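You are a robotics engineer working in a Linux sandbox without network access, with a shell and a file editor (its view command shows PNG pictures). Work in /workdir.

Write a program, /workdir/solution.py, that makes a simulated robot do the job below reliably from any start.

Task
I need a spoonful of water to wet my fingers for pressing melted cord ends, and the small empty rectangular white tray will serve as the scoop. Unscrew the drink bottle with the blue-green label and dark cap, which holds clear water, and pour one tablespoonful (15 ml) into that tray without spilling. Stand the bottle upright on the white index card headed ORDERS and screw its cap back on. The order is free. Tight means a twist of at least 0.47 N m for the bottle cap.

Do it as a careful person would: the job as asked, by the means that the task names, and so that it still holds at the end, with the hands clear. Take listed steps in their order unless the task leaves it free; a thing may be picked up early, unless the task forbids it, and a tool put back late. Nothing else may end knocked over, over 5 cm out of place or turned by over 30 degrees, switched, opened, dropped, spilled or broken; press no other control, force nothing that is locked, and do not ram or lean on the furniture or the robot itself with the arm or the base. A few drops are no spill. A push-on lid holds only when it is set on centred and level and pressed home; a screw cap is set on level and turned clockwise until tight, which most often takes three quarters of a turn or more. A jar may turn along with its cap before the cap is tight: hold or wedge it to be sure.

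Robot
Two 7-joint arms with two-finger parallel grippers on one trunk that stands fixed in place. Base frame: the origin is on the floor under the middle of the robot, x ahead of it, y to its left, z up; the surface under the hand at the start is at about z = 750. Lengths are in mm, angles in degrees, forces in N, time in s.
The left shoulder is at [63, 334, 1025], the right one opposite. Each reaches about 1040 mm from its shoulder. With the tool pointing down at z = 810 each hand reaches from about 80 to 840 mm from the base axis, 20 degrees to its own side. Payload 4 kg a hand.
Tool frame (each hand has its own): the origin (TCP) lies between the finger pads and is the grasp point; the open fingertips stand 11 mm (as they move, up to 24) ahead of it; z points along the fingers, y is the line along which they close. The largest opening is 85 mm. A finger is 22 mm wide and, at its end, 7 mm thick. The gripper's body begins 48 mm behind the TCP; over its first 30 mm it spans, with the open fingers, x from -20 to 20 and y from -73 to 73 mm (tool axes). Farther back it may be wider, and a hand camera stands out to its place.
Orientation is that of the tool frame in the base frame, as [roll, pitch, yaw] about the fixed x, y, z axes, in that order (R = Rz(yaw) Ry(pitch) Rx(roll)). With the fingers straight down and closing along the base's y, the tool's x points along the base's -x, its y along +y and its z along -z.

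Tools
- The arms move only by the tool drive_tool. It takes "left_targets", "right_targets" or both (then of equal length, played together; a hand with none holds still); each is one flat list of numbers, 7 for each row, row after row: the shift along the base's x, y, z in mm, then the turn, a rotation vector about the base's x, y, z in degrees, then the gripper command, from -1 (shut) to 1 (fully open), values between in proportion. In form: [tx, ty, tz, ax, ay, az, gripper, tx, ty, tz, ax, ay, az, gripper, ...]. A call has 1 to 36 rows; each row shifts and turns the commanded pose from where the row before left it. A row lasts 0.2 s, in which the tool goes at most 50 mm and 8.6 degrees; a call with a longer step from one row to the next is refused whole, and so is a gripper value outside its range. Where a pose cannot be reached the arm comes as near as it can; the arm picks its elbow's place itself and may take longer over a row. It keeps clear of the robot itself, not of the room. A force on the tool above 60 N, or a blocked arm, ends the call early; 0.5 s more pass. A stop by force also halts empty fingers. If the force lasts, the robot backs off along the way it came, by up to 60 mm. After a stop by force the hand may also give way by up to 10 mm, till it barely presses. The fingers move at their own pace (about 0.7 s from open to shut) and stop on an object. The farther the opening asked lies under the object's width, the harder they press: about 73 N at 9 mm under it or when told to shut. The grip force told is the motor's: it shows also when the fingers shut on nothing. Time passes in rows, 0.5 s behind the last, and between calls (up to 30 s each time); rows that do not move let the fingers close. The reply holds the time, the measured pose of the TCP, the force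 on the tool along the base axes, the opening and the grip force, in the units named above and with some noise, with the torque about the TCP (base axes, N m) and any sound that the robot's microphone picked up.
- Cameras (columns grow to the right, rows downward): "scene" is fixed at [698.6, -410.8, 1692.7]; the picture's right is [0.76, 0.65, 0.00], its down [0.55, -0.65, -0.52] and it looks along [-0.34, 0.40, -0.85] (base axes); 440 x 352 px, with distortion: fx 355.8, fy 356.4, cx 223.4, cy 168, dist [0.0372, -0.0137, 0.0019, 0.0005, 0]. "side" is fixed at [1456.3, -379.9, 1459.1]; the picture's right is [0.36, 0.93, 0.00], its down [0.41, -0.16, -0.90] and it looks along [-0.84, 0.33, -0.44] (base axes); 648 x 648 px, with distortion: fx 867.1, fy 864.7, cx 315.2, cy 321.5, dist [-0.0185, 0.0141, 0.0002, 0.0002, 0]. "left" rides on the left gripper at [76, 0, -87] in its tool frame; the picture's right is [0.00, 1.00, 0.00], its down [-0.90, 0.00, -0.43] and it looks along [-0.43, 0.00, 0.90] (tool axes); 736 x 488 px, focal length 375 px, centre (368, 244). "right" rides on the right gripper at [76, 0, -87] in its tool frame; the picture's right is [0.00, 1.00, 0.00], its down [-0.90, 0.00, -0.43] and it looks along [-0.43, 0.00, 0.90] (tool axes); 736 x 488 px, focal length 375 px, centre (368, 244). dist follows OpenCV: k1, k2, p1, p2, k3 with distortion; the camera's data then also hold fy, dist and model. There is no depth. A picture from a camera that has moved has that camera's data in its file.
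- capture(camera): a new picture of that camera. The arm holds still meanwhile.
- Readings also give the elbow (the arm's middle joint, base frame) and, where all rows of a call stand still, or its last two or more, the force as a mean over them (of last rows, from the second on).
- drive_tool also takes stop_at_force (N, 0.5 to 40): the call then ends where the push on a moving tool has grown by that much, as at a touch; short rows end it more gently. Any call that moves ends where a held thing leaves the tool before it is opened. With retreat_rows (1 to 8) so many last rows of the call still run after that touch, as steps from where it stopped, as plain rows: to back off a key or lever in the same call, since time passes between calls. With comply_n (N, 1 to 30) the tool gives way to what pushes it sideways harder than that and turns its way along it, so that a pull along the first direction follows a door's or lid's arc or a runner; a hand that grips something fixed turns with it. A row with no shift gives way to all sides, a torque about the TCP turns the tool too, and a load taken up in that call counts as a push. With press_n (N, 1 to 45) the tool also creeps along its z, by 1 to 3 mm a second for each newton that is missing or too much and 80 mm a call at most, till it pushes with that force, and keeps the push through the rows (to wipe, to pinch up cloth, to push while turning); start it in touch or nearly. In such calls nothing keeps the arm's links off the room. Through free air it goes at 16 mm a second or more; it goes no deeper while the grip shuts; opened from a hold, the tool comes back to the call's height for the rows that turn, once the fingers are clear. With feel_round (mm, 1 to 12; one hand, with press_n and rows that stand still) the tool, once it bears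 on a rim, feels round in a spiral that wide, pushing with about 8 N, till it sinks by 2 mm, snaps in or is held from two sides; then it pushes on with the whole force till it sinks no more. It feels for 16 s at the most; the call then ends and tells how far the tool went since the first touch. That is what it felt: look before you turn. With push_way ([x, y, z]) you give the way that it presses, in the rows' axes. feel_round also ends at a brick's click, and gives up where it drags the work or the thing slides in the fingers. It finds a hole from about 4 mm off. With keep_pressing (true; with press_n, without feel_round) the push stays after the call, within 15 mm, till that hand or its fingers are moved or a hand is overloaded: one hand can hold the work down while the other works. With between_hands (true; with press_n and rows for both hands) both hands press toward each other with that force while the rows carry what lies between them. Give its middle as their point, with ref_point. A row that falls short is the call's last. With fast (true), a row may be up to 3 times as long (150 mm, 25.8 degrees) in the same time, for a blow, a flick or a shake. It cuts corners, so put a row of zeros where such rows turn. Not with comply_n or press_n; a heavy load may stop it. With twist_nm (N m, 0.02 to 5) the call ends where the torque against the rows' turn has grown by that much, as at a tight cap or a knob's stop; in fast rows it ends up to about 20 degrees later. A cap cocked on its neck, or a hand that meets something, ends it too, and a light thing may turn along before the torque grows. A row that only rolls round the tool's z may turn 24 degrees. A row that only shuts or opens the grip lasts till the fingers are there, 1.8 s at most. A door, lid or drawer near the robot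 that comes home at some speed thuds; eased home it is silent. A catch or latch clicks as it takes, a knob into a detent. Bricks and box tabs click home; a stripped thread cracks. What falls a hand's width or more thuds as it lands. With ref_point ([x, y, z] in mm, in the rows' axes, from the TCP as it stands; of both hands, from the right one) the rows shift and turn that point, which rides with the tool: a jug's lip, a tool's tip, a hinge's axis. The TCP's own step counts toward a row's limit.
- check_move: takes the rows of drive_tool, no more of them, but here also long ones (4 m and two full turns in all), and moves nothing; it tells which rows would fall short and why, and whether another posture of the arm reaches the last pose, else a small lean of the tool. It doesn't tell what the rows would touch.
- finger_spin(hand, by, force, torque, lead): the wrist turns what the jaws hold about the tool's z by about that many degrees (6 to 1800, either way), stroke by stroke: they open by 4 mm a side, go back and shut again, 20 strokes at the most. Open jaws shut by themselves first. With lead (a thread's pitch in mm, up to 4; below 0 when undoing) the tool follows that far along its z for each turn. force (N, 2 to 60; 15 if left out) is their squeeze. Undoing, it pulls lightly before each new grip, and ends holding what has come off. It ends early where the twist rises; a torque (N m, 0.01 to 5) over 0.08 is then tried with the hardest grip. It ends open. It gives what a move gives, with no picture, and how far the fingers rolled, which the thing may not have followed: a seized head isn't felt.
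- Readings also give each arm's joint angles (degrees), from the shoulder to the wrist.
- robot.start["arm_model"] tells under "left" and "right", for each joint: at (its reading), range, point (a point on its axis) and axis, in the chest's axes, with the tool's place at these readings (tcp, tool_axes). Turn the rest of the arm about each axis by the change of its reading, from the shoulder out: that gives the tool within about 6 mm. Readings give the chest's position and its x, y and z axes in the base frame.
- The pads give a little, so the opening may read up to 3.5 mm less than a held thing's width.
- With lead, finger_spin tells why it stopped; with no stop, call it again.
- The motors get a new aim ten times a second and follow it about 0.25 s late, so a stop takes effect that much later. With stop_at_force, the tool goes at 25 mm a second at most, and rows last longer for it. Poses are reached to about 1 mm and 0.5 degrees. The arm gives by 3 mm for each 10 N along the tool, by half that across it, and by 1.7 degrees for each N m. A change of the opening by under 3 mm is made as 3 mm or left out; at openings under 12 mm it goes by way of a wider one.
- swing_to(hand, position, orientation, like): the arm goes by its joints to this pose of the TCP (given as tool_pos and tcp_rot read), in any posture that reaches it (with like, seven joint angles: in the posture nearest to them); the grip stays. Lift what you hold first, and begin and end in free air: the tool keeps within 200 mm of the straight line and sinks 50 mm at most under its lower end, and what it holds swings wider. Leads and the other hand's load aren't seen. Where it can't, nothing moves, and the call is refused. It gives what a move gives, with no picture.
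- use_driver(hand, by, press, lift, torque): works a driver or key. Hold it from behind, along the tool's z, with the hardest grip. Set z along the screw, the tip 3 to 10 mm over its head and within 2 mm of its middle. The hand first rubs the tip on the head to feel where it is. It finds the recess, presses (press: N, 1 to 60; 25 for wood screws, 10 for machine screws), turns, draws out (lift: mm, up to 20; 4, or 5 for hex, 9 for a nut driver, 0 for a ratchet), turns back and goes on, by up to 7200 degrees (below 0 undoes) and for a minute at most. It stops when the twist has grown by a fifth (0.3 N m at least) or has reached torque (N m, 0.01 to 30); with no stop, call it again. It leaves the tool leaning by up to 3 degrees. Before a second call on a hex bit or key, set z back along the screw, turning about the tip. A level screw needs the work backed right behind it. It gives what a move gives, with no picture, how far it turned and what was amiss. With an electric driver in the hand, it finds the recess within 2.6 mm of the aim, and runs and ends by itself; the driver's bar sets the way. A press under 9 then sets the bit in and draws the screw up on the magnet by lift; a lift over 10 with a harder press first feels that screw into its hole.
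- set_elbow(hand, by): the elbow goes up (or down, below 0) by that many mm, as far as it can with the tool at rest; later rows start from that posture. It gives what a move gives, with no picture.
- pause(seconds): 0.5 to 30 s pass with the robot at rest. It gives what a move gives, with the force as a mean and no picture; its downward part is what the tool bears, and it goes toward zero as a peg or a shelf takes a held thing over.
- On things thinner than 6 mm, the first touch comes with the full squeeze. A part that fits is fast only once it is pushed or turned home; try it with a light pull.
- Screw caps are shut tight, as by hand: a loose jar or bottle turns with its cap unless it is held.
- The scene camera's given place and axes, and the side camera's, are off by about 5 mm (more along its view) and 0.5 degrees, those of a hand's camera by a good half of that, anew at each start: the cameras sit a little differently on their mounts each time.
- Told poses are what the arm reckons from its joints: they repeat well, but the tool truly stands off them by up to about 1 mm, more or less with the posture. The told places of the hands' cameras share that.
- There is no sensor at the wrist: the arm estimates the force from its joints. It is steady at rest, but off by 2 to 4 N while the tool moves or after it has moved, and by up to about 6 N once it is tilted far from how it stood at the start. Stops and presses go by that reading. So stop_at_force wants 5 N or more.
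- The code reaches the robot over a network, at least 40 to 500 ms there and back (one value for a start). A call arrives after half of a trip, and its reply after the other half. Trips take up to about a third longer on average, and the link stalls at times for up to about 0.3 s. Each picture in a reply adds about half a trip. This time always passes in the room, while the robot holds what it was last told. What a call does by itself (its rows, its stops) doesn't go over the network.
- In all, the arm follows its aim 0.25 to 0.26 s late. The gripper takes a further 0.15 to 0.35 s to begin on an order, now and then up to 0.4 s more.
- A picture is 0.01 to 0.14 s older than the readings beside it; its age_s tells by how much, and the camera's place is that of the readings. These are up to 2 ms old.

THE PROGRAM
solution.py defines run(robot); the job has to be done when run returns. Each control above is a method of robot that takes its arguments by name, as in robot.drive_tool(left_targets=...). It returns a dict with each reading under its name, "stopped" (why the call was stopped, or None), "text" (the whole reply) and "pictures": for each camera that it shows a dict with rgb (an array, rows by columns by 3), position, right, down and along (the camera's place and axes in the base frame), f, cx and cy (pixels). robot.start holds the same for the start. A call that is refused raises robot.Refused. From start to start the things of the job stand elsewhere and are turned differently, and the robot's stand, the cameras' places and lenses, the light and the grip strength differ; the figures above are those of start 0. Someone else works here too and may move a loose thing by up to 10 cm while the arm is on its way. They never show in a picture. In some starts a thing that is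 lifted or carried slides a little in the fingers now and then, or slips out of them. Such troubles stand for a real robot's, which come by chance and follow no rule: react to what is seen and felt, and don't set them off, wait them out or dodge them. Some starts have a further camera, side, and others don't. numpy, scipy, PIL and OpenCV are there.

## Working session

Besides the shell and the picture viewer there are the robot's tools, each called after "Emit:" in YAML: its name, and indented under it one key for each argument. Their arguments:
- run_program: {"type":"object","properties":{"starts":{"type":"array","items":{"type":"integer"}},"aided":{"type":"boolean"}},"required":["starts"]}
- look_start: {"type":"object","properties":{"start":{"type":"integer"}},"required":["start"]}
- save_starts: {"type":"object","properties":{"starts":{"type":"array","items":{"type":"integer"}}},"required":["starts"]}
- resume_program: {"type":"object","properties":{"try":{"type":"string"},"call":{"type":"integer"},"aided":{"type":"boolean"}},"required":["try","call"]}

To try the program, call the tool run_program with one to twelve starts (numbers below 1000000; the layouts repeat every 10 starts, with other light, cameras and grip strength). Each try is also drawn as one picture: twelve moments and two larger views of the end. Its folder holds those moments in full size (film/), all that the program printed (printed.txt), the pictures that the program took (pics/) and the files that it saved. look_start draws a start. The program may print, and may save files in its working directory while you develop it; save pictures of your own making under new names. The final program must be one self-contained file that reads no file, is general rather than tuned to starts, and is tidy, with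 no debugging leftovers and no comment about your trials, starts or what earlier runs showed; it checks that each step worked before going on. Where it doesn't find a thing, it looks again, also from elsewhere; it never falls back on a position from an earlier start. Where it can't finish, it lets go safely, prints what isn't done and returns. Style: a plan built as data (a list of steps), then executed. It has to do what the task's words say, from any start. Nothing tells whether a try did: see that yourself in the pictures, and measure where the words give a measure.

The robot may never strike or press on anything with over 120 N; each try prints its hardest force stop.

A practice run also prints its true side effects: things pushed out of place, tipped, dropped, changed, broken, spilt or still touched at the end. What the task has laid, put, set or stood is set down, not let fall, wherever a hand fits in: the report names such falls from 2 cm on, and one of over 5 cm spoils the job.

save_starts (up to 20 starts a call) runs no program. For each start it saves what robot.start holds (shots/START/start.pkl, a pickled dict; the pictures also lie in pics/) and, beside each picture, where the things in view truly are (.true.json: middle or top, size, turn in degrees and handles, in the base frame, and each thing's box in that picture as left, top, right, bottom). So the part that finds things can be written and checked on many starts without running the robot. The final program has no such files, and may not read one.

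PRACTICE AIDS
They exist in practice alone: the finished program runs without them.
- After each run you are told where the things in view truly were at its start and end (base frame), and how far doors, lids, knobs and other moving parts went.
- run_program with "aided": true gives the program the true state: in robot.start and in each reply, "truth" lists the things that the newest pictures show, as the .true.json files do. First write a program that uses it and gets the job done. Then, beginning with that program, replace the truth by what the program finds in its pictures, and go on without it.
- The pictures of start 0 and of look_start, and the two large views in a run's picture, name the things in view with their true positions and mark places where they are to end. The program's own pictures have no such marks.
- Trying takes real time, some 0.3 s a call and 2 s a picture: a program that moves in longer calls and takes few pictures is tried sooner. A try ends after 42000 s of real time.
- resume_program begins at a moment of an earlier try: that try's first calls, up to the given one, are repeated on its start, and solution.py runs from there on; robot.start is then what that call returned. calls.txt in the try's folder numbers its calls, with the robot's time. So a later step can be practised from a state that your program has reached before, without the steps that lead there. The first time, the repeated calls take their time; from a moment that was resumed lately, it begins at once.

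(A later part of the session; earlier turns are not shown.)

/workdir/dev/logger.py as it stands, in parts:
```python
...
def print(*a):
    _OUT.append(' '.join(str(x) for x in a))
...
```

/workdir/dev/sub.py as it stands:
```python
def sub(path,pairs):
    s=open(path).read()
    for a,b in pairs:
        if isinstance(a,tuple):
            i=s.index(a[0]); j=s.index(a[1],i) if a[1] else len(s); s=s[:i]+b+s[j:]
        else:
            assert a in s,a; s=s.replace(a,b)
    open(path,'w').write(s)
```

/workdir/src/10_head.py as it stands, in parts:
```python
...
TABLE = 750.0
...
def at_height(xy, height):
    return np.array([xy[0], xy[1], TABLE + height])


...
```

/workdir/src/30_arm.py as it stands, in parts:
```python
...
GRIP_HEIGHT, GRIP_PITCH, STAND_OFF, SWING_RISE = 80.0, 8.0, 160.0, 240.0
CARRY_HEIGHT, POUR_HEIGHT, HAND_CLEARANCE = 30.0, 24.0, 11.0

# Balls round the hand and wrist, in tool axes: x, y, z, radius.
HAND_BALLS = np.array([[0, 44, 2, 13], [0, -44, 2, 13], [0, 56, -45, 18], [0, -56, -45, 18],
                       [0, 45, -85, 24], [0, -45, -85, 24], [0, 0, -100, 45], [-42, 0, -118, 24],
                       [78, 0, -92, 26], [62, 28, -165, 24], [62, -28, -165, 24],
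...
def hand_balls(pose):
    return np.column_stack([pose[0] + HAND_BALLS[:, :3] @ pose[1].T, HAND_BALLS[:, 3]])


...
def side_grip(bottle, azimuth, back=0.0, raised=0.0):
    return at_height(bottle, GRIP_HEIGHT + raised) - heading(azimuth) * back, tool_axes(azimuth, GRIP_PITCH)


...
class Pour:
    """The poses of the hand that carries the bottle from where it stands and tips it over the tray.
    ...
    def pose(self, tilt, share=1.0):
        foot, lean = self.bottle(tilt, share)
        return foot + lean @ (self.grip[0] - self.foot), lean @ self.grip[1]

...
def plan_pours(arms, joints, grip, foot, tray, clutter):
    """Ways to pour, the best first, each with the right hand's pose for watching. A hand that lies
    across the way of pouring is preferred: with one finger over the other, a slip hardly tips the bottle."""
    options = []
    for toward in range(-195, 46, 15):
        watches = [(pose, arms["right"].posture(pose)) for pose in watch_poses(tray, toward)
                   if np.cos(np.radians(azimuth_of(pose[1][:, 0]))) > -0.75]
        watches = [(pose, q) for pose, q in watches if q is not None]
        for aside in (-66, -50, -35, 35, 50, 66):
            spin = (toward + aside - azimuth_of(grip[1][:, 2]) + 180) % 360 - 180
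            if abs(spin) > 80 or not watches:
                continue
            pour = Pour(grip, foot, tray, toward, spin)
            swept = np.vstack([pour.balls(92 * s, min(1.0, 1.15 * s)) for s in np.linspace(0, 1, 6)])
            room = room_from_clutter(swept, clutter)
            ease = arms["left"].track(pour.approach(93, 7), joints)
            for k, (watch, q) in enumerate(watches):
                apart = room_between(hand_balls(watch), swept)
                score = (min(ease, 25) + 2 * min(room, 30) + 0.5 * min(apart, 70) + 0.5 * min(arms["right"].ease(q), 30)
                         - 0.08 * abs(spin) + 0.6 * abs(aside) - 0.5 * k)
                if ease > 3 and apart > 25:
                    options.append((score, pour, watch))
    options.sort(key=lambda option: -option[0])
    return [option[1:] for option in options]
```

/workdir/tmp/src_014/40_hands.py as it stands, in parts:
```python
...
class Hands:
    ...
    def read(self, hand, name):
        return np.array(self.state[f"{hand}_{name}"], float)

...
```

```bash
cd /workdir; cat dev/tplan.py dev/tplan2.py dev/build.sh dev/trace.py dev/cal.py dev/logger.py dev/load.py
```

```text
import pickle,json,glob,sys,time
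exec(''.join(open(f).read() for f in ('src/10_head.py','src/20_see.py','src/30_arm.py')))
np.set_printoptions(precision=0,suppress=True,linewidth=200)
for s in range(10):
    t0=time.time()
    d=pickle.load(open(f'shots/{s}/start.pkl','rb'))
    A=[t for f in glob.glob(f'shots/{s}/pics/*.true.json') for t in json.load(open(f))['things'] if 'size' in t and t['centre'][0]<800]
    th={t['name']:t for t in A}
    c=np.vstack([np.zeros((0,2))]+[circle(21,0,10)[:,:2]+t['centre'][:2] for t in A if 'shaker' in t['name']])
    arms={h:ArmModel(d['arm_model'][h],np.array(d['chest position'])) for h in ('left','right')}
    B=np.array(th['sports drink bottle']['centre'][:2]); T=np.array(th['bead tray']['centre'][:2])
    az,q=plan_grip(arms['left'],B,c); g=side_grip(B,az); qg=arms['left'].solve(g,q)
    o=plan_pours(arms,qg,g,at_height(B,0),T,c); p,w=o[0]
    qq=qg
    for P in p.approach(90,12): qq=arms['left'].solve(P,qq)
    pts=arms['left'].forward(qq)[2]
    print(s,'az',az,'toward',p.toward,'spin',round(p.spin),'aside',round(az+p.spin-p.toward),'h',round(p.height),'ease',round(arms['left'].track(p.approach(93,7),qg)),'room',round(room_from_clutter(p.balls(90),c)),'apart',round(room_between(hand_balls(w),p.balls(90))),'watch',round(azimuth_of(w[1][:,0])),w[0],'q',qq,'wrist',pts[5],len(o),round(time.time()-t0,1))
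import pickle,json,glob,sys,time,types
exec(''.join(open(f).read() for f in sorted(glob.glob('src/[1-5]*.py'))))
np.set_printoptions(precision=0,suppress=True,linewidth=200)
for s in range(10):
    d=pickle.load(open(f'shots/{s}/start.pkl','rb'))
    A=[t for f in glob.glob(f'shots/{s}/pics/*.true.json') for t in json.load(open(f))['things'] if 'size' in t and t['centre'][0]<800]
    th={t['name']:t for t in A}
    c=np.vstack([np.zeros((0,2))]+[circle(21,0,10)[:,:2]+t['centre'][:2] for t in A if 'shaker' in t['name']])
    arms={h:ArmModel(d['arm_model'][h],np.array(d['chest position'])) for h in ('left','right')}
    B=np.array(th['sports drink bottle']['centre'][:2]); T=np.array([*th['bead tray']['centre'][:2],th['bead tray'].get('turn',th['bead tray'].get('yaw',0))])
    az,q=plan_grip(arms['left'],B,c)
    if s==7: B=np.array([500.,100])
    g=side_grip(B,az); qg=arms['left'].solve(g,q)
    J=Job.__new__(Job); J.hands=types.SimpleNamespace(arms=arms,pose=lambda h:g); J.bottle=B; J.tray=T; J.clutter=c
    spots=[p for p in CAP_SPOTS if J.room_from_bottle(p)>35]; cap=J.free_spot(spots,B-[0,200],90)
    out=[]
    for cl in (c,np.vstack([c,placed(circle(CAP_RADIUS,0,12),cap)[:,:2]])):
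        o=plan_pours(arms,qg,g,at_height(B,0),T,cl); p,w=o[0]
        sw=np.vstack([p.balls(92*s,min(1,1.15*s)) for s in np.linspace(0,1,6)])
        out.append((p.toward,round(az+p.spin-p.toward),round(room_from_clutter(sw,placed(circle(CAP_RADIUS,0,12),cap)[:,:2])),round(np.min(np.linalg.norm(sw[:,:2]-cap,axis=1)-sw[:,3]))))
    print(s,'B',B,'T',T,'cap',cap,'dist',round(np.linalg.norm(cap-B)),'room',round(J.room_from_bottle(cap)),J.room_at(cap[None]),'ease',round(arms['right'].ease(arms['right'].posture(from_above(cap,25,arms['right'].facing(cap))))),out)
#!/bin/bash
cd /workdir; cat src/[1-5]*.py "$@" > solution.py; python3 -c "import runpy; runpy.run_path('solution.py')"

_slid=slid_in_fingers
def slid_in_fingers(before,now):
    def pattern(view):
        grey = view.log.mean(axis=-1)
        return np.clip(cv2.GaussianBlur(grey, (0, 0), 1.5) - cv2.GaussianBlur(grey, (0, 0), 5), -0.1, 0.1)
    old, new, reach, o = pattern(before), pattern(now), 35, []
    for top in (200, 330):
        fit = cv2.matchTemplate(new[top - reach:top + 115 + reach, 290:450], old[top:top + 115, 300:440], cv2.TM_CCOEFF_NORMED)
        o.append('%d/%.2f'%(np.argmax(fit.max(axis=1)) - reach,fit.max()))
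    r=_slid(before,now); print('  slid',r,*o); return r
_saw,_gauge,_sipped=Flow.saw,Flow.gauge,Flow.sipped
def _saw2(self,share): _saw(self,share); print('  saw %.2f seen %.1f poured %.1f'%(share,self.seen,self.poured))
def _gauge2(self,a,st): p=self.poured; _gauge(self,a,st); print('GAUGE %.1f (reckoned %.1f) steady %s onset off %.2f'%(a,p,st,self.onsets[np.argmax(self.belief)]-self.onsets[250]))
def _sipped2(self,t): _sipped(self,t); print('  sip %.2f exp %.1f'%(t,self.totals[np.argmax(self.belief)]))
Flow.saw,Flow.gauge,Flow.sipped=_saw2,_gauge2,_sipped2
_ci=Job.close_in
def _ci2(self): r=_ci(self); print('water',np.round(self.water,1) if self.water is not None else None); return r
Job.close_in=_ci2
_cih=cap_in_hand
def cap_in_hand(v,p):
    r=_cih(v,p); print('  cap in hand',r and (np.round(r[0],1),round(r[1],1))); return r

def _dump(self):
    H=self.hands; mark('final')
    t=self.locate('right','tray',find_tray,self.tray); opts=[]
    for k in range(4):
        az=t[2]+90*k; d=(60 if k%2==0 else 42.5)-1
        for flip in (90,-90):
            P=(at_height(t,30)-d*heading(az),tool_axes(az+flip,90)); q=H.arms['right'].posture(P)
            if q is None: continue
            path=[(P[0]+UP*(25+110*s)+60*s*heading(az)*0,turn(np.cross(UP,heading(az))*105*s)@P[1]) for s in smooth(24)]
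            opts.append((H.arms['right'].track(path[::3],q)-0.1*abs(q[6]),P,path,q))
    _,P,path,q=max(opts,key=lambda o:o[0])
    H.opening['right']=30; H.swing('right',(P[0]+UP*200,P[1]),q); H.go('right',P,20); H.grip('right',0); H.shift('right',UP*25,8)
    print('dump',H.follow('right',path+[path[-1]]*12)); mark('dumped'); H.look('right')
PLAN.append(('dump',_dump,Job.unscrew))

import pickle as _pk, builtins as _bi, traceback as _tb
_LOG=[]; _TAG=['']; _OUT=[]
def mark(t): _TAG[0]=t
def print(*a):
    _OUT.append(' '.join(str(x) for x in a))
class _Proxy:
    def __init__(s,r): s._r=r; s.start=r.start; s.Refused=r.Refused; s.n=0; s.last=r.start; s.calls=[]
    def __getattr__(s,name):
        f=getattr(s._r,name)
        def g(**k):
            s.n+=1
            out=f(**k)
            if 'left_tool_pos' in out: s.last=out
            s.calls.append((s.n,name,k,{a:b for a,b in out.items() if a!='pictures'}))
            if name=='capture':
                c=k['camera']; p=dict(out['pictures'][c]); p.update(tag=_TAG[0],n=s.n,cam=c,read={a:b for a,b in s.last.items() if a not in('pictures','text','arm_model')}); _LOG.append(p)
            return out
        return g
_run=run
def run(robot):
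    p=_Proxy(robot)
    for c in ('left','right'):
        if c in robot.start['pictures']:
            q=dict(robot.start['pictures'][c]); q.update(tag='start',n=0,cam=c,read={a:b for a,b in robot.start.items() if a not in('pictures','text')}); _LOG.append(q)
    try: _run(p)
    except Exception: print(_tb.format_exc()[-900:]); _bi.print('EXC',_tb.format_exc()[-200:])
    finally:
        for q in _LOG: q['rgb']=cv2.imencode('.png',np.ascontiguousarray(q['rgb']))[1]
        for k in range(0,len(_LOG),30): _pk.dump(_LOG[k:k+30],open('log%03d.pkl'%k,'wb'))
        _pk.dump(p.calls,open('calls.pkl','wb')); open('out.txt','w').write('\n'.join(_OUT)+'\n')
def _tagged(name,f):
    def g(self,*a,**k):
        up=_TAG[0]; mark(name); r=f(self,*a,**k); H=self.hands; mark(up)
        if name in _TRACE: print('%s t=%.0f -> %s | bottle %s L %.1f/%.0f R %.1f/%.0f'%(name,H.state['t'],r if isinstance(r,(bool,np.bool_)) else '',None if self.bottle is None else np.round(self.bottle,1),H.read('left','width'),H.read('left','gripper_force'),H.read('right','width'),H.read('right','gripper_force')))
        return r
    return g
_TRACE=['close_in','squeeze','seat_cap','pick_up_cap','reach_for_cap','watch_tray','carry','pour_round']
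for _n in _TRACE: setattr(Job,_n,_tagged(_n,getattr(Job,_n)))
_TRACE+=[s.__name__ for _,s,_ in PLAN]
_W={s:_tagged(s.__name__,s) for _,s,_ in PLAN}; _W[None]=None
PLAN[:]=[(n,_W[s],_W[d]) for n,s,d in PLAN]
_spin=Hands.spin
def _spin2(self,hand,**k):
    r=_spin(self,hand,**k); t=self.state['text']; print('spin',k['by'],r,'|',' '.join(t[t.find('fingers rolled'):].split()[2:5]),'z',self.pose(hand)[0][2]-TABLE); return r
Hands.spin=_spin2
import pickle,glob,sys,numpy as np
sys.path.insert(0,'/workdir/dev')
from mont import mont
for f in sorted(glob.glob('/workdir/src/[1-4]*.py')): exec(compile(open(f).read(),f,'exec'))
import os
def load(run,keep=None):
    d=glob.glob('/workdir/runs/%s'%run)[0]
    L=[p for f in sorted(glob.glob(d+'/log*.pkl')) for p in pickle.load(open(f,'rb'))]
    for p in L:
        if np.ndim(p['rgb'])<3: p['rgb']=cv2.imdecode(p['rgb'],1)
    f=d+'/err.pkl'
    if os.path.exists(f): E=pickle.load(open(f,'rb'))
    else:
        E=mounting_errors([(p['cam'],View(p)) for p in L[:8]]); pickle.dump(E,open(f,'wb'))
    if keep: L=[p for p in L if keep(p)]
    for p in L:
        p['v']=View(p,E[p['cam']])
        p['pose']={h:(np.array(p['read'][h+'_tool_pos']),Rotation.from_euler('xyz',p['read'][h+'_tcp_rot'],True).as_matrix()) for h in HANDS}
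    try:
        C={n:o for n,_,_,o in pickle.load(open(d+'/calls.pkl','rb'))}
        for p in L:
            T={}
            for t in C.get(p['n'],p['read']).get('truth',[]):
                if 'centre' in t and t['centre'][0]<800: T.setdefault(t['name'],t)
            p['T']=T
    except Exception as e: print(e)
    return L
def draw(v,pts,im,s=1,col=(0,0,255),org=(0,0)):
    for q in v.project(pts): cv2.circle(im,tuple(np.round(((q-org+0.5)*s-0.5)*8).astype(int)),6,col,-1,cv2.LINE_AA,3)
```

```bash
cd /workdir; cp -r src tmp/src_016; python3 dev/tplan.py; cat > tmp/hb.py <<'E'
exec(''.join(open(f).read() for f in ('src/10_head.py','src/20_see.py','src/30_arm.py')))
np.set_printoptions(precision=0,suppress=True,linewidth=200)
for aside in (35,50,66,72,78,84,90,-66,-78,-84):
    g=side_grip([500,0],-60); p=Pour(g,at_height([500,0],0),[400,-200],-60-aside,0)
    p.height=24
    for t in (85,90,93):
        b=hand_balls(p.pose(t)); print(aside,t,b[:,2]-b[:,3]-TABLE, 'TCP',p.pose(t)[0][2]-TABLE)
E
python3 tmp/hb.py
```

```text
0 az -80 toward -135 spin 11 aside 66 h 28 ease 33 room 31 apart 90 watch 135 [ 433. -350.  888.] q [ 59.  60.  20. 107.  -6. -49.  76.] wrist [365.  15. 940.] 188 1.2
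1 az -80 toward -45 spin -31 aside -66 h 28 ease 32 room 31 apart 90 watch 45 [ 398. -218.  888.] q [  18.   60.  -10.  105.  130.  -68. -113.] wrist [466. 147. 940.] 162 1.4
2 az -80 toward -30 spin -16 aside -66 h 28 ease 30 room 31 apart 88 watch 40 [ 480. -205.  888.] q [   8.   60.  -15.  105.  125.  -63. -115.] wrist [484. 192. 940.] 191 1.4
3 az -90 toward -30 spin -6 aside -66 h 28 ease 29 room 31 apart 90 watch 60 [ 386. -353.  888.] q [  22.   67.  -37.  107.  107.  -34. -113.] wrist [356.  18. 940.] 135 1.7
4 az -80 toward -150 spin -4 aside 66 h 28 ease 38 room 31 apart 90 watch 120 [ 424. -309.  888.] q [ 40.  60.   9.  99.  23. -49.  77.] wrist [454.  62. 940.] 189 1.3
5 az -90 toward -30 spin -6 aside -66 h 28 ease 36 room 31 apart 90 watch 60 [ 559. -387.  888.] q [  34.   68.   -5.   74.  111.  -70. -135.] wrist [529. -16. 940.] 190 1.2
6 az -80 toward -195 spin -49 aside 66 h 28 ease 30 room 31 apart 90 watch -105 [173.  40. 888.] q [-21.  76. -54. 114. 116. -16.  73.] wrist [442. 231. 940.] 90 1.3
7 az -80 toward -180 spin -34 aside 66 h 28 ease 33 room 31 apart 90 watch -90 [258.  52. 888.] q [-31.  76. -54. 111. 111. -16.  75.] wrist [469. 306. 940.] 123 1.3
8 az -80 toward -45 spin -31 aside -66 h 28 ease 38 room 31 apart 90 watch 45 [ 399. -301.  888.] q [  30.   61.   -5.   97.  121.  -72. -117.] wrist [467.  64. 940.] 184 1.3
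9 az -80 toward -30 spin -16 aside -66 h 28 ease 28 room 31 apart 88 watch 40 [ 531. -233.  888.] q [  11.   63.  -12.   93.  125.  -69. -123.] wrist [535. 164. 940.] 201 1.4
35 85 [ 28.  78.  55. 119.  88. 139. 105. 142. 115. 161. 193. 155. 215. 264.] TCP 67.83166324920717
35 90 [ 21.  72.  47. 112.  80. 132.  97. 138. 101. 148. 180. 147. 206. 254.] TCP 61.0
35 93 [ 25.  75.  51. 115.  83. 135. 100. 142. 100. 147. 179. 149. 207. 255.] TCP 64.61280972292536
50 85 [ 20.  87.  36. 122.  64. 133.  87. 120. 101. 129. 172. 126. 174. 210.] TCP 67.83166324920717
50 90 [ 13.  80.  29. 115.  57. 126.  80. 116.  87. 115. 158. 118. 165. 200.] TCP 61.0
50 93 [ 17.  84.  32. 118.  60. 128.  82. 121.  85. 114. 157. 120. 166. 201.] TCP 64.61280972292536
66 85 [ 14.  94.  17. 119.  38. 120.  64.  91.  82.  88. 139.  88. 119. 138.] TCP 67.83166324920717
66 90 [  7.  87.  10. 112.  30. 112.  56.  87.  68.  74. 126.  79. 110. 128.] TCP 61.0
66 93 [ 11.  91.  13. 115.  33. 115.  59.  92.  66.  74. 125.  82. 111. 129.] TCP 64.61280972292536
72 85 [ 13.  96.  11. 117.  28. 113.  55.  79.  74.  72. 125.  72.  96. 108.] TCP 67.83166324920717
72 90 [  6.  89.   4. 110.  20. 106.  47.  75.  60.  58. 111.  63.  87.  98.] TCP 61.0
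72 93 [  9.  93.   7. 113.  23. 109.  49.  80.  59.  57. 111.  66.  89.  99.] TCP 64.61280972292536
78 85 [ 12.  97.   5. 114.  18. 106.  45.  67.  66.  56. 111.  56.  73.  77.] TCP 67.83166324920728
78 90 [  5.  91.  -3. 107.  10.  99.  37.  63.  52.  42.  97.  47.  63.  67.] TCP 61.0
78 93 [  8.  94.   1. 110.  14. 101.  39.  67.  51.  41.  96.  49.  65.  68.] TCP 64.61280972292536
84 85 [ 11.  98.  -0. 110.   9.  98.  34.  54.  58.  40.  95.  39.  49.  46.] TCP 67.83166324920728
84 90 [  4.  92.  -8. 103.   1.  91.  26.  50.  43.  25.  81.  30.  39.  35.] TCP 61.0
84 93 [  8.  95.  -5. 107.   4.  93.  29.  55.  42.  25.  80.  32.  41.  36.] TCP 64.61280972292536
90 85 [ 11.  99.  -5. 106.   0.  90.  24.  42.  50.  23.  79.  22.  25.  14.] TCP 67.83166324920717
90 90 [  4.  92. -13.  99.  -8.  82.  16.  37.  35.   9.  65.  13.  15.   3.] TCP 61.0
90 93 [  8.  96. -10. 102.  -5.  85.  19.  42.  34.   8.  64.  15.  17.   4.] TCP 64.61280972292536
-66 85 [ 94.  14. 119.  17. 120.  38.  64.  91.  82. 139.  88.  88. 119. 138.] TCP 67.83166324920728
-66 90 [ 87.   7. 112.  10. 112.  30.  56.  87.  68. 126.  74.  79. 110. 128.] TCP 61.0
-66 93 [ 91.  11. 115.  13. 115.  33.  59.  92.  66. 125.  74.  82. 111. 129.] TCP 64.61280972292536
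-78 85 [ 97.  12. 114.   5. 106.  18.  45.  67.  66. 111.  56.  56.  73.  77.] TCP 67.83166324920728
-78 90 [ 91.   5. 107.  -3.  99.  10.  37.  63.  52.  97.  42.  47.  63.  67.] TCP 61.0
-78 93 [ 94.   8. 110.   1. 101.  14.  39.  67.  51.  96.  41.  49.  65.  68.] TCP 64.61280972292536
-84 85 [ 98.  11. 110.  -0.  98.   9.  34.  54.  58.  95.  40.  39.  49.  46.] TCP 67.83166324920717
-84 90 [ 92.   4. 103.  -8.  91.   1.  26.  50.  43.  81.  25.  30.  39.  35.] TCP 61.0
-84 93 [ 95.   8. 107.  -5.  93.   4.  29.  55.  42.  80.  25.  32.  41.  36.] TCP 64.61280972292536
```

```bash
cd /workdir; python3 - <<'E'
import sys; sys.path.insert(0,'dev')
from sub import sub
sub('src/30_arm.py',[
("CARRY_HEIGHT, POUR_HEIGHT, HAND_CLEARANCE = 30.0, 24.0, 11.0","CARRY_HEIGHT, POUR_HEIGHT, HAND_CLEARANCE = 30.0, 27.0, 8.0"),
("""[[0, 44, 2, 13], [0, -44, 2, 13], [0, 56, -45, 18], [0, -56, -45, 18],
                       [0, 45, -85, 24], [0, -45, -85, 24],""","""[[0, 37, 2, 13], [0, -37, 2, 13], [0, 46, -36, 18], [0, -46, -36, 18],
                       [0, 44, -85, 24], [0, -44, -85, 24],"""),
("for aside in (-66, -50, -35, 35, 50, 66):","for aside in (-82, -66, -50, -35, 35, 50, 66, 82):"),
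])
E
python3 dev/tplan.py; python3 dev/tplan2.py
```

```text
0 az -80 toward 0 spin -2 aside -82 h 30 ease 38 room 28 apart 93 watch 70 [ 603. -312.  888.] q [ 14.  79. -37. 100.  74. -46. -84.] wrist [408.  56. 859.] 251 1.4
1 az -80 toward -45 spin -47 aside -82 h 30 ease 35 room 28 apart 95 watch 45 [ 398. -218.  888.] q [  13.   71.  -12.   99.  129.  -80. -106.] wrist [482. 164. 859.] 200 1.5
2 az -80 toward -15 spin -17 aside -82 h 30 ease 28 room 28 apart 93 watch 55 [ 506. -186.  888.] q [ -5.  76. -30. 114. 109. -53. -94.] wrist [414. 221. 859.] 247 1.6
3 az -90 toward -30 spin -22 aside -82 h 30 ease 36 room 28 apart 95 watch 60 [ 386. -353.  888.] q [ 20.  78. -34. 104. 104. -50. -99.] wrist [368.  38. 859.] 169 1.9
4 az -80 toward 0 spin -2 aside -82 h 30 ease 39 room 28 apart 93 watch 70 [ 619. -291.  888.] q [ 12.  77. -34. 100.  78. -49. -88.] wrist [424.  77. 859.] 249 1.4
5 az -90 toward -15 spin -7 aside -82 h 30 ease 46 room 28 apart 95 watch 75 [ 577. -360.  888.] q [  25.   75.  -22.   87.   92.  -60. -110.] wrist [459.  13. 859.] 252 1.4
6 az -80 toward -195 spin -33 aside 82 h 30 ease 22 room 28 apart 95 watch -105 [173.  40. 888.] q [-24.  88. -51. 109. 118. -31.  78.] wrist [449. 254. 859.] 124 1.5
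7 az -80 toward -165 spin -3 aside 82 h 30 ease 23 room 28 apart 95 watch -75 [255.  20. 888.] q [-34.  84. -41. 121.  73. -43. 120.] wrist [387. 343. 859.] 158 1.5
8 az -80 toward -45 spin -47 aside -82 h 30 ease 34 room 28 apart 95 watch 45 [ 399. -301.  888.] q [  25.   72.   -9.   91.  119.  -83. -110.] wrist [483.  81. 859.] 243 1.4
9 az -80 toward -15 spin -17 aside -82 h 30 ease 28 room 28 apart 93 watch 55 [ 557. -214.  888.] q [  -1.   75.  -29.  104.  112.  -56. -104.] wrist [465. 193. 859.] 267 1.6
0 B [522. -91.] T [ 499. -247. -153.] cap [ 360. -315.] dist 276 room 164 [95.] ease 12 [(0, -82, 10, 30), (-15, -82, 30, 66)]
1 B [520.  50.] T [ 332. -115.  159.] cap [ 525. -150.] dist 200 room 99 [133.] ease 51 [(-45, -82, 30, 112), (-45, -82, 30, 112)]
2 B [501.  56.] T [423. -96.  31.] cap [ 540. -180.] dist 239 room 135 [90.] ease 51 [(-15, -82, 30, 134), (-15, -82, 30, 134)]
3 B [490. -19.] T [ 295. -270.   64.] cap [ 495. -225.] dist 206 room 103 [141.] ease 40 [(-30, -82, 30, 89), (-30, -82, 30, 89)]
4 B [532. -56.] T [ 515. -226.  -42.] cap [ 420. -330.] dist 296 room 195 [98.] ease 23 [(0, -82, 30, 67), (0, -82, 30, 67)]
5 B [ 511. -101.] T [ 468. -304. -167.] cap [ 360. -195.] dist 178 room 38 [94.] ease 17 [(-15, -82, -39, -27), (-150, 82, 30, 62)]
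6 B [496. 129.] T [282. -16.   3.] cap [495. -75.] dist 204 room 101 [155.] ease 52 [(-195, 82, -27, -7), (-45, -82, 30, 126)]
7 B [500. 100.] T [378.  26. 139.] cap [ 495. -105.] dist 205 room 104 [114.] ease 49 [(-165, 82, 30, 119), (-165, 82, 30, 119)]
8 B [542. -49.] T [ 333. -198. -173.] cap [ 540. -255.] dist 206 room 102 [147.] ease 48 [(-45, -82, 30, 124), (-45, -82, 30, 124)]
9 B [494.  22.] T [ 474. -124.   72.] cap [ 540. -270.] dist 296 room 191 [93.] ease 47 [(-15, -82, 30, 154), (-15, -82, 30, 154)]
```

```bash
cd /workdir; dev/build.sh dev/trace.py dev/logger.py
```

```text
(no output)
```

Emit:
run_program:
  starts: [100,101,102,103,104,105,106,107,108,109]
  aided: true

```text
start 100: the program ran to its end; ended at 505 s after 192 calls; force stops 0; side effects: none; picture: runs/017_start100/film.png
truly, at the start (base frame, mm): sports drink bottle middle [522.0, -91.0, 852.0], turned 133.0 degrees; bead tray middle [499.0, -247.0, 759.0], turned -153.0 degrees; index card middle [421.0, 361.0, 751.0], turned -162.0 degrees; bottle cap middle [522.0, -91.0, 950.0], turned 133.0 degrees; shaker lid middle [677.0, 185.0, 831.0], turned -52.0 degrees; pepper dial middle [676.0, 186.0, 830.0], turned to 90.0 degrees (shut 0.0, open 90.0); shaker lid middle [706.0, 148.0, 831.0], turned -70.0 degrees; salt dial middle [707.0, 148.0, 830.0], turned to 0.0 degrees (shut 0.0, open 90.0); pepper shaker middle [677.0, 185.0, 791.0], turned -52.0 degrees; paracord middle [630.0, 103.0, 753.0]; salt shaker middle [706.0, 148.0, 791.0], turned -70.0 degrees
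truly, at the end (base frame, mm): sports drink bottle middle [421.0, 361.0, 854.0], turned -172.0 degrees; bead tray middle [499.0, -247.0, 759.0], turned -153.0 degrees; index card middle [421.0, 361.0, 751.0], turned -162.0 degrees; bottle cap middle [421.0, 361.0, 952.0], turned 90.0 degrees; paracord offcut middle [566.0, 476.0, 752.0]; paracord offcut middle [571.0, -506.0, 752.0]; paracord middle [653.0, -365.0, 753.0]
truly, parts that move: pepper dial turns from 0 (shut) to 90 (open) degrees: 90 at the start, 90 to 90 on the way, 90 at the end; salt dial turns from 0 (shut) to 90 (open) degrees: 0 at the start, 0 to 0 on the way, 0 at the end; right sunglasses arm turns from 0 (shut) to 90 (open) degrees: 0 at the start, 0 to 0 on the way, 0 at the end; left sunglasses arm turns from 0 (shut) to 82 (open) degrees: -0 at the start, -0 to -0 on the way, -0 at the end; spark wheel turns from 0 (shut) to 360 (open) degrees: 0 at the start, 0 to 0 on the way, 0 at the end; gas lever slides from 0 (shut) to 3 (open) mm: -0 at the start, -0 to -0 on the way, -0 at the end

start 101: the program ran to its end; ended at 393 s after 157 calls; force stops 0; side effects: none; picture: runs/017_start101/film.png
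truly, at the start (base frame, mm): sports drink bottle middle [520.0, 50.0, 852.0], turned -57.0 degrees; bead tray middle [332.0, -115.0, 759.0], turned 159.0 degrees; index card middle [452.0, 343.0, 751.0], turned -115.0 degrees; bottle cap middle [520.0, 50.0, 950.0], turned -57.0 degrees; shaker lid middle [677.0, 135.0, 831.0], turned -52.0 degrees; pepper dial middle [676.0, 136.0, 830.0], turned to 90.0 degrees (shut 0.0, open 90.0); shaker lid middle [706.0, 98.0, 831.0], turned -70.0 degrees; salt dial middle [707.0, 98.0, 830.0], turned to 0.0 degrees (shut 0.0, open 90.0); pepper shaker middle [677.0, 135.0, 791.0], turned -52.0 degrees; paracord offcut middle [566.0, 426.0, 752.0]
truly, at the end (base frame, mm): sports drink bottle middle [454.0, 343.0, 854.0], turned -32.0 degrees; bead tray middle [332.0, -115.0, 759.0], turned 159.0 degrees; index card middle [452.0, 343.0, 751.0], turned -115.0 degrees; bottle cap middle [454.0, 343.0, 952.0], turned -123.0 degrees; paracord offcut middle [566.0, 426.0, 752.0]; paracord offcut middle [571.0, -556.0, 752.0]; paracord middle [653.0, -415.0, 753.0]
truly, parts that move: pepper dial turns from 0 (shut) to 90 (open) degrees: 90 at the start, 90 to 90 on the way, 90 at the end; salt dial turns from 0 (shut) to 90 (open) degrees: 0 at the start, 0 to 0 on the way, 0 at the end; left sunglasses arm turns from 0 (shut) to 82 (open) degrees: -0 at the start, -0 to -0 on the way, -0 at the end; right sunglasses arm turns from 0 (shut) to 90 (open) degrees: 0 at the start, 0 to 0 on the way, 0 at the end; spark wheel turns from 0 (shut) to 360 (open) degrees: 0 at the start, 0 to 0 on the way, 0 at the end

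start 102: the program ran to its end; ended at 482 s after 182 calls; force stops 0; side effects: none; picture: runs/017_start102/film.png
truly, at the start (base frame, mm): sports drink bottle middle [501.0, 56.0, 852.0], turned 73.0 degrees; bead tray middle [423.0, -96.0, 759.0], turned 31.0 degrees; index card middle [416.0, 293.0, 751.0], turned -145.0 degrees; bottle cap middle [501.0, 56.0, 950.0], turned 73.0 degrees
truly, at the end (base frame, mm): sports drink bottle middle [414.0, 287.0, 854.0], turned 118.0 degrees; bead tray middle [423.0, -96.0, 759.0], turned 31.0 degrees; index card middle [414.0, 290.0, 751.0], turned -145.0 degrees; bottle cap middle [414.0, 287.0, 952.0], turned 24.0 degrees; paracord offcut middle [516.0, 476.0, 752.0]; paracord offcut middle [521.0, -506.0, 752.0]; paracord middle [603.0, -365.0, 753.0]; shaker lid middle [627.0, 185.0, 831.0], turned -52.0 degrees; pepper dial middle [626.0, 186.0, 830.0], turned to 90.0 degrees (shut 0.0, open 90.0)
truly, parts that move: pepper dial turns from 0 (shut) to 90 (open) degrees: 90 at the start, 90 to 90 on the way, 90 at the end; salt dial turns from 0 (shut) to 90 (open) degrees: 0 at the start, 0 to 0 on the way, 0 at the end; right sunglasses arm turns from 0 (shut) to 90 (open) degrees: 0 at the start, 0 to 0 on the way, 0 at the end; left sunglasses arm turns from 0 (shut) to 82 (open) degrees: -0 at the start, -0 to -0 on the way, -0 at the end; gas lever slides from 0 (shut) to 3 (open) mm: -0 at the start, -0 to -0 on the way, -0 at the end; spark wheel turns from 0 (shut) to 360 (open) degrees: 0 at the start, 0 to 0 on the way, 0 at the end; green plunger slides from 0 (shut) to 4 (open) mm: -0 at the start, -0 to -0 on the way, -0 at the end

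start 103: the program ran to its end; ended at 419 s after 188 calls; force stops 0; side effects: none; picture: runs/017_start103/film.png
truly, at the start (base frame, mm): sports drink bottle middle [490.0, -19.0, 852.0], turned 40.0 degrees; bead tray middle [295.0, -270.0, 759.0], turned 64.0 degrees; index card middle [370.0, 280.0, 751.0], turned -89.0 degrees; bottle cap middle [490.0, -19.0, 950.0], turned 40.0 degrees; shaker lid middle [627.0, 185.0, 831.0], turned -52.0 degrees; pepper dial middle [626.0, 186.0, 830.0], turned to 90.0 degrees (shut 0.0, open 90.0); shaker lid middle [656.0, 148.0, 831.0], turned -70.0 degrees; salt dial middle [657.0, 148.0, 830.0], turned to 0.0 degrees (shut 0.0, open 90.0); pepper shaker middle [627.0, 185.0, 791.0], turned -52.0 degrees; paracord middle [580.0, 103.0, 753.0]; salt shaker middle [656.0, 148.0, 791.0], turned -70.0 degrees
truly, at the end (base frame, mm): sports drink bottle middle [370.0, 281.0, 854.0], turned 75.0 degrees; bead tray middle [295.0, -270.0, 759.0], turned 64.0 degrees; index card middle [370.0, 280.0, 751.0], turned -89.0 degrees; bottle cap middle [370.0, 281.0, 952.0], turned -21.0 degrees; paracord offcut middle [521.0, -506.0, 752.0]; paracord middle [603.0, -365.0, 753.0]
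truly, parts that move: pepper dial turns from 0 (shut) to 90 (open) degrees: 90 at the start, 90 to 90 on the way, 90 at the end; salt dial turns from 0 (shut) to 90 (open) degrees: 0 at the start, 0 to 0 on the way, 0 at the end; right sunglasses arm turns from 0 (shut) to 90 (open) degrees: 0 at the start, 0 to 0 on the way, 0 at the end; left sunglasses arm turns from 0 (shut) to 82 (open) degrees: -0 at the start, -0 to -0 on the way, -0 at the end; gas lever slides from 0 (shut) to 3 (open) mm: -0 at the start, -0 to -0 on the way, -0 at the end; spark wheel turns from 0 (shut) to 360 (open) degrees: 0 at the start, 0 to 0 on the way, 0 at the end

start 104: the program ran to its end; ended at 367 s after 161 calls; force stops 0; side effects: none; picture: runs/017_start104/film.png
truly, at the start (base frame, mm): sports drink bottle middle [532.0, -56.0, 852.0], turned -63.0 degrees; bead tray middle [515.0, -226.0, 759.0], turned -42.0 degrees; index card middle [367.0, 30.0, 751.0], turned -113.0 degrees; bottle cap middle [532.0, -56.0, 950.0], turned -63.0 degrees; shaker lid middle [677.0, 135.0, 831.0], turned -52.0 degrees; pepper dial middle [676.0, 136.0, 830.0], turned to 90.0 degrees (shut 0.0, open 90.0); shaker lid middle [706.0, 98.0, 831.0], turned -70.0 degrees; salt dial middle [707.0, 98.0, 830.0], turned to 0.0 degrees (shut 0.0, open 90.0); pepper shaker middle [677.0, 135.0, 791.0], turned -52.0 degrees; paracord middle [630.0, 53.0, 753.0]; salt shaker middle [706.0, 98.0, 791.0], turned -70.0 degrees
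truly, at the end (base frame, mm): sports drink bottle middle [367.0, 30.0, 854.0], turned -70.0 degrees; bead tray middle [515.0, -226.0, 759.0], turned -42.0 degrees; index card middle [367.0, 30.0, 751.0], turned -113.0 degrees; paracord offcut middle [566.0, 426.0, 752.0]; paracord offcut middle [571.0, -556.0, 752.0]; bottle cap middle [367.0, 30.0, 952.0], turned -159.0 degrees; paracord middle [653.0, -415.0, 753.0]
truly, parts that move: pepper dial turns from 0 (shut) to 90 (open) degrees: 90 at the start, 90 to 90 on the way, 90 at the end; salt dial turns from 0 (shut) to 90 (open) degrees: 0 at the start, 0 to 0 on the way, 0 at the end; left sunglasses arm turns from 0 (shut) to 82 (open) degrees: -0 at the start, -0 to -0 on the way, -0 at the end; right sunglasses arm turns from 0 (shut) to 90 (open) degrees: 0 at the start, 0 to 0 on the way, 0 at the end; gas lever slides from 0 (shut) to 3 (open) mm: -0 at the start, -0 to -0 on the way, -0 at the end; spark wheel turns from 0 (shut) to 360 (open) degrees: 0 at the start, 0 to 0 on the way, 0 at the end

start 105: the program ran to its end; ended at 533 s after 224 calls; force stops 0; side effects: none; picture: runs/017_start105/film.png
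truly, at the start (base frame, mm): sports drink bottle middle [511.0, -101.0, 852.0], turned -177.0 degrees; bead tray middle [468.0, -304.0, 759.0], turned -167.0 degrees; index card middle [420.0, 321.0, 751.0], turned 84.0 degrees; bottle cap middle [511.0, -101.0, 950.0], turned -177.0 degrees; shaker lid middle [627.0, 135.0, 831.0], turned -52.0 degrees; pepper dial middle [626.0, 136.0, 830.0], turned to 90.0 degrees (shut 0.0, open 90.0); shaker lid middle [656.0, 98.0, 831.0], turned -70.0 degrees; salt dial middle [657.0, 98.0, 830.0], turned to 0.0 degrees (shut 0.0, open 90.0); pepper shaker middle [627.0, 135.0, 791.0], turned -52.0 degrees; paracord middle [580.0, 53.0, 753.0]
truly, at the end (base frame, mm): sports drink bottle middle [422.0, 322.0, 854.0], turned -127.0 degrees; bead tray middle [468.0, -304.0, 759.0], turned -167.0 degrees; index card middle [420.0, 321.0, 751.0], turned 84.0 degrees; bottle cap middle [422.0, 322.0, 952.0], turned 138.0 degrees; paracord offcut middle [516.0, 426.0, 752.0]; paracord middle [605.0, -408.0, 753.0]; paracord offcut middle [521.0, -556.0, 752.0]
truly, parts that move: pepper dial turns from 0 (shut) to 90 (open) degrees: 90 at the start, 90 to 90 on the way, 90 at the end; salt dial turns from 0 (shut) to 90 (open) degrees: 0 at the start, 0 to 0 on the way, 0 at the end; left sunglasses arm turns from 0 (shut) to 82 (open) degrees: -0 at the start, -0 to -0 on the way, -0 at the end; right sunglasses arm turns from 0 (shut) to 90 (open) degrees: 0 at the start, 0 to 0 on the way, 0 at the end; gas lever slides from 0 (shut) to 3 (open) mm: -0 at the start, -0 to -0 on the way, -0 at the end; spark wheel turns from 0 (shut) to 360 (open) degrees: 0 at the start, 0 to 0 on the way, 0 at the end

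start 106: the program ran to its end; ended at 469 s after 164 calls; force stops 0; side effects: none; picture: runs/017_start106/film.png
truly, at the start (base frame, mm): sports drink bottle middle [496.0, 129.0, 852.0], turned 72.0 degrees; bead tray middle [282.0, -16.0, 759.0], turned 3.0 degrees; index card middle [310.0, 253.0, 751.0], turned -27.0 degrees; bottle cap middle [496.0, 129.0, 950.0], turned 72.0 degrees; shaker lid middle [627.0, 185.0, 831.0], turned -52.0 degrees; pepper dial middle [626.0, 186.0, 830.0], turned to 90.0 degrees (shut 0.0, open 90.0); shaker lid middle [656.0, 148.0, 831.0], turned -70.0 degrees; salt dial middle [657.0, 148.0, 830.0], turned to 0.0 degrees (shut 0.0, open 90.0); pepper shaker middle [627.0, 185.0, 791.0], turned -52.0 degrees; paracord offcut middle [516.0, 476.0, 752.0]; salt shaker middle [656.0, 148.0, 791.0], turned -70.0 degrees; paracord middle [580.0, 103.0, 753.0]
truly, at the end (base frame, mm): sports drink bottle middle [310.0, 253.0, 854.0], turned 82.0 degrees; bead tray middle [282.0, -16.0, 759.0], turned 3.0 degrees; index card middle [310.0, 253.0, 751.0], turned -27.0 degrees; bottle cap middle [310.0, 253.0, 952.0], turned -10.0 degrees; paracord offcut middle [516.0, 476.0, 752.0]; paracord offcut middle [521.0, -506.0, 752.0]; paracord middle [603.0, -365.0, 753.0]; shaker lid middle [627.0, 185.0, 831.0], turned -52.0 degrees; pepper dial middle [626.0, 186.0, 830.0], turned to 90.0 degrees (shut 0.0, open 90.0)
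truly, parts that move: pepper dial turns from 0 (shut) to 90 (open) degrees: 90 at the start, 90 to 90 on the way, 90 at the end; salt dial turns from 0 (shut) to 90 (open) degrees: 0 at the start, 0 to 0 on the way, 0 at the end; right sunglasses arm turns from 0 (shut) to 90 (open) degrees: 0 at the start, 0 to 0 on the way, 0 at the end; left sunglasses arm turns from 0 (shut) to 82 (open) degrees: -0 at the start, -0 to -0 on the way, -0 at the end; gas lever slides from 0 (shut) to 3 (open) mm: -0 at the start, -0 to -0 on the way, -0 at the end; spark wheel turns from 0 (shut) to 360 (open) degrees: 0 at the start, 0 to 0 on the way, 0 at the end

start 107: the program ran to its end; ended at 511 s after 185 calls; force stops 0; side effects: none; picture: runs/017_start107/film.png
truly, at the start (base frame, mm): sports drink bottle middle [540.0, 141.0, 852.0], turned 52.0 degrees; bead tray middle [378.0, 26.0, 759.0], turned 139.0 degrees; index card middle [415.0, 443.0, 751.0], turned -133.0 degrees; bottle cap middle [540.0, 141.0, 950.0], turned 52.0 degrees; shaker lid middle [677.0, 235.0, 831.0], turned -52.0 degrees; pepper dial middle [676.0, 236.0, 830.0], turned to 90.0 degrees (shut 0.0, open 90.0); paracord offcut middle [566.0, 526.0, 752.0]; shaker lid middle [706.0, 198.0, 831.0], turned -70.0 degrees; salt dial middle [707.0, 198.0, 830.0], turned to 0.0 degrees (shut 0.0, open 90.0); pepper shaker middle [677.0, 235.0, 791.0], turned -52.0 degrees
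truly, at the end (base frame, mm): sports drink bottle middle [415.0, 442.0, 854.0], turned 99.0 degrees; bead tray middle [378.0, 26.0, 759.0], turned 139.0 degrees; index card middle [415.0, 443.0, 751.0], turned -133.0 degrees; bottle cap middle [415.0, 442.0, 952.0], turned 6.0 degrees; paracord offcut middle [571.0, -456.0, 752.0]; paracord offcut middle [566.0, 526.0, 752.0]; shaker lid middle [677.0, 235.0, 831.0], turned -52.0 degrees; pepper dial middle [676.0, 236.0, 830.0], turned to 90.0 degrees (shut 0.0, open 90.0)
truly, parts that move: pepper dial turns from 0 (shut) to 90 (open) degrees: 90 at the start, 90 to 90 on the way, 90 at the end; salt dial turns from 0 (shut) to 90 (open) degrees: 0 at the start, 0 to 0 on the way, 0 at the end; left sunglasses arm turns from 0 (shut) to 82 (open) degrees: -0 at the start, -0 to -0 on the way, -0 at the end; right sunglasses arm turns from 0 (shut) to 90 (open) degrees: 0 at the start, 0 to 0 on the way, 0 at the end; spark wheel turns from 0 (shut) to 360 (open) degrees: 0 at the start, 0 to 0 on the way, 0 at the end; green plunger slides from 0 (shut) to 4 (open) mm: -0 at the start, -0 to -0 on the way, -0 at the end

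start 108: the program ran to its end; ended at 484 s after 219 calls; force stops 0; side effects: none; picture: runs/017_start108/film.png
truly, at the start (base frame, mm): sports drink bottle middle [542.0, -49.0, 852.0], turned 158.0 degrees; bead tray middle [333.0, -198.0, 759.0], turned -173.0 degrees; index card middle [459.0, 321.0, 751.0], turned -60.0 degrees; bottle cap middle [542.0, -49.0, 950.0], turned 158.0 degrees
truly, at the end (base frame, mm): sports drink bottle middle [457.0, 320.0, 854.0], turned -178.0 degrees; bead tray middle [333.0, -198.0, 759.0], turned -173.0 degrees; index card middle [459.0, 321.0, 751.0], turned -60.0 degrees; bottle cap middle [457.0, 320.0, 952.0], turned 97.0 degrees; paracord offcut middle [566.0, 426.0, 752.0]; paracord offcut middle [571.0, -556.0, 752.0]; paracord middle [653.0, -415.0, 753.0]
truly, parts that move: pepper dial turns from 0 (shut) to 90 (open) degrees: 90 at the start, 90 to 90 on the way, 90 at the end; salt dial turns from 0 (shut) to 90 (open) degrees: 0 at the start, 0 to 0 on the way, 0 at the end; left sunglasses arm turns from 0 (shut) to 82 (open) degrees: -0 at the start, -0 to -0 on the way, -0 at the end; right sunglasses arm turns from 0 (shut) to 90 (open) degrees: 0 at the start, 0 to 0 on the way, 0 at the end; gas lever slides from 0 (shut) to 3 (open) mm: -0 at the start, -0 to -0 on the way, -0 at the end; spark wheel turns from 0 (shut) to 360 (open) degrees: 0 at the start, 0 to 0 on the way, 0 at the end

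start 109: the program ran to its end; ended at 440 s after 194 calls; force stops 0; side effects: none; picture: runs/017_start109/film.png
truly, at the start (base frame, mm): sports drink bottle middle [494.0, 22.0, 852.0], turned 161.0 degrees; bead tray middle [474.0, -124.0, 759.0], turned 72.0 degrees; index card middle [286.0, 25.0, 751.0], turned 105.0 degrees; bottle cap middle [494.0, 22.0, 950.0], turned 161.0 degrees; shaker lid middle [627.0, 185.0, 831.0], turned -52.0 degrees; pepper dial middle [626.0, 186.0, 830.0], turned to 90.0 degrees (shut 0.0, open 90.0); shaker lid middle [656.0, 148.0, 831.0], turned -70.0 degrees; salt dial middle [657.0, 148.0, 830.0], turned to 0.0 degrees (shut 0.0, open 90.0); pepper shaker middle [627.0, 185.0, 791.0], turned -52.0 degrees; paracord middle [580.0, 103.0, 753.0]; salt shaker middle [656.0, 148.0, 791.0], turned -70.0 degrees; right sunglasses arm middle [711.0, -144.0, 773.0], turned to 0.0 degrees (shut 0.0, open 90.0); left sunglasses arm middle [696.0, -24.0, 773.0], turned to -0.0 degrees (shut 0.0, open 82.0); paracord middle [603.0, -365.0, 753.0]; beaded sleeve middle [674.0, -301.0, 758.0], turned 130.0 degrees; lighter middle [679.0, -297.0, 758.0], turned 130.0 degrees
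truly, at the end (base frame, mm): sports drink bottle middle [287.0, 24.0, 854.0], turned 144.0 degrees; bead tray middle [474.0, -124.0, 759.0], turned 72.0 degrees; index card middle [286.0, 25.0, 751.0], turned 105.0 degrees; paracord offcut middle [516.0, 476.0, 752.0]; paracord offcut middle [521.0, -506.0, 752.0]; paracord middle [603.0, -365.0, 753.0]; shaker lid middle [627.0, 185.0, 831.0], turned -52.0 degrees; pepper dial middle [626.0, 186.0, 830.0], turned to 90.0 degrees (shut 0.0, open 90.0)
truly, parts that move: pepper dial turns from 0 (shut) to 90 (open) degrees: 90 at the start, 90 to 90 on the way, 90 at the end; salt dial turns from 0 (shut) to 90 (open) degrees: 0 at the start, 0 to 0 on the way, 0 at the end; right sunglasses arm turns from 0 (shut) to 90 (open) degrees: 0 at the start, 0 to 0 on the way, 0 at the end; left sunglasses arm turns from 0 (shut) to 82 (open) degrees: -0 at the start, -0 to -0 on the way, -0 at the end; gas lever slides from 0 (shut) to 3 (open) mm: -0 at the start, -0 to -0 on the way, -0 at the end; spark wheel turns from 0 (shut) to 360 (open) degrees: 0 at the start, 0 to 0 on the way, 0 at the end
```

```bash
cd /workdir; for s in 100 101 102 103 104 105 106 107 108 109; do echo "== $s"; grep -E "GAUGE|sip|slid True|Not done|spin|False \|" runs/017_start$s/out.txt | cut -c1-110 | awk '/sip/{printf "%s(%s) ",$2,$4;next}{print}'; done
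```

```text
== 100
spin -720 it has come off its thread and is still held | -380.0 strokes: 3 z 220.5
91.05(1.5) 91.69(3.2) 92.06(7.4) 92.28(10.2) 91.64(10.4) GAUGE 13.3 (reckoned 10.2) steady True onset off 0.14
91.62(14.7) GAUGE 15.1 (reckoned 14.9) steady True onset off 0.12
spin 900 the twist at the wrist rose to the torque asked for | 264.0 strokes: 4 z 209.79999999999995
== 101
spin -720 it has come off its thread and is still held | -360.0 strokes: 3 z 219.60000000000002
88.90(1.5) 89.53(3.3) 89.87(7.6) 89.81(11.9) 89.84(13.3) 89.34(14.6) GAUGE 20.7 (reckoned 19.0) steady True onset off -0.04
Not done: pour a tablespoonful into the tray: about 21 ml came out
spin 900 the twist at the wrist rose to the torque asked for | 259.0 strokes: 4 z 208.20000000000005
== 102
spin -720 it has come off its thread and is still held | -360.0 strokes: 3 z 219.70000000000005
89.12(1.5) 89.76(3.2) 90.12(7.4) 90.26(11.4) GAUGE 17.2 (reckoned 14.2) steady True onset off -0.02
spin 900 the twist at the wrist rose to the torque asked for | 244.0 strokes: 4 z 209.0
== 103
spin -720 it has come off its thread and is still held | -370.0 strokes: 3 z 219.89999999999998
90.13(1.5) 90.52(5.8) 90.72(9.7) 90.84(12.6) 90.47(14.5) 90.13(15.0) GAUGE 13.2 (reckoned 15.0) steady True onset off -0.02
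90.65(14.9) GAUGE 15.7 (reckoned 17.7) steady True onset off -0.06
spin 900 the twist at the wrist rose to the torque asked for | 254.0 strokes: 4 z 208.29999999999995
== 104
spin -720 it has come off its thread and is still held | -370.0 strokes: 3 z 219.89999999999998
91.28(1.5) 91.75(4.5) 92.04(8.4) 92.01(12.3) 91.99(14.2) 91.63(15.0) GAUGE 14.6 (reckoned 19.0) steady True onset off 0.02
spin 900 the twist at the wrist rose to the torque asked for | 254.0 strokes: 4 z 208.60000000000002
== 105
spin -720 it has come off its thread and is still held | -380.0 strokes: 3 z 219.10000000000002
89.46(1.5) 89.95(4.3) 90.12(9.5) 90.07(12.7) 89.82(14.7) GAUGE 13.7 (reckoned 14.4) steady True onset off -0.04
89.74(14.9) GAUGE 13.9 (reckoned 14.8) steady True onset off 0.02
89.70(14.9) GAUGE 15.1 (reckoned 14.9) steady True onset off 0.02
spin 900 the twist at the wrist rose to the torque asked for | 263.0 strokes: 4 z 208.60000000000002
== 106
spin -720 it has come off its thread and is still held | -350.0 strokes: 3 z 219.39999999999998
90.10(1.5) 90.50(5.5) 91.05(6.8) 91.17(11.0) 91.11(13.2) GAUGE 14.1 (reckoned 14.3) steady True onset off 0.10
spin 900 the twist at the wrist rose to the torque asked for | 260.0 strokes: 4 z 208.20000000000005
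== 107
spin -720 it has come off its thread and is still held | -360.0 strokes: 3 z 219.89999999999998
89.92(1.5) 90.41(4.2) 90.68(8.5) 90.83(12.2) 90.57(14.6) GAUGE 14.9 (reckoned 18.5) steady True onset off 0.00
spin 900 the twist at the wrist rose to the torque asked for | 250.0 strokes: 4 z 208.89999999999998
== 108
spin -720 it has come off its thread and is still held | -360.0 strokes: 3 z 221.0
  slid True 10/0.66 6/0.67
pour_round t=181 -> False | bottle [542.4 -49.1] L 65.5/34 R 62.0/0
GAUGE 0.1 (reckoned 0.0) steady False onset off 0.00
91.26(1.8) 91.80(4.4) 92.07(8.5) 92.10(12.4) 91.46(13.7) GAUGE 13.8 (reckoned 14.3) steady True onset off 0.02
91.52(14.9) GAUGE 14.4 (reckoned 14.7) steady True onset off 0.06
spin 900 the twist at the wrist rose to the torque asked for | 261.0 strokes: 4 z 208.20000000000005
== 109
spin -720 it has come off its thread and is still held | -360.0 strokes: 3 z 220.60000000000002
89.81(1.5) 90.17(6.6) 90.38(9.6) 90.43(12.7) 90.18(14.9) GAUGE 12.6 (reckoned 14.6) steady True onset off -0.04
90.45(14.8) GAUGE 14.3 (reckoned 19.0) steady True onset off 0.00
spin 900 the twist at the wrist rose to the torque asked for | 245.0 strokes: 4 z 208.20000000000005
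```

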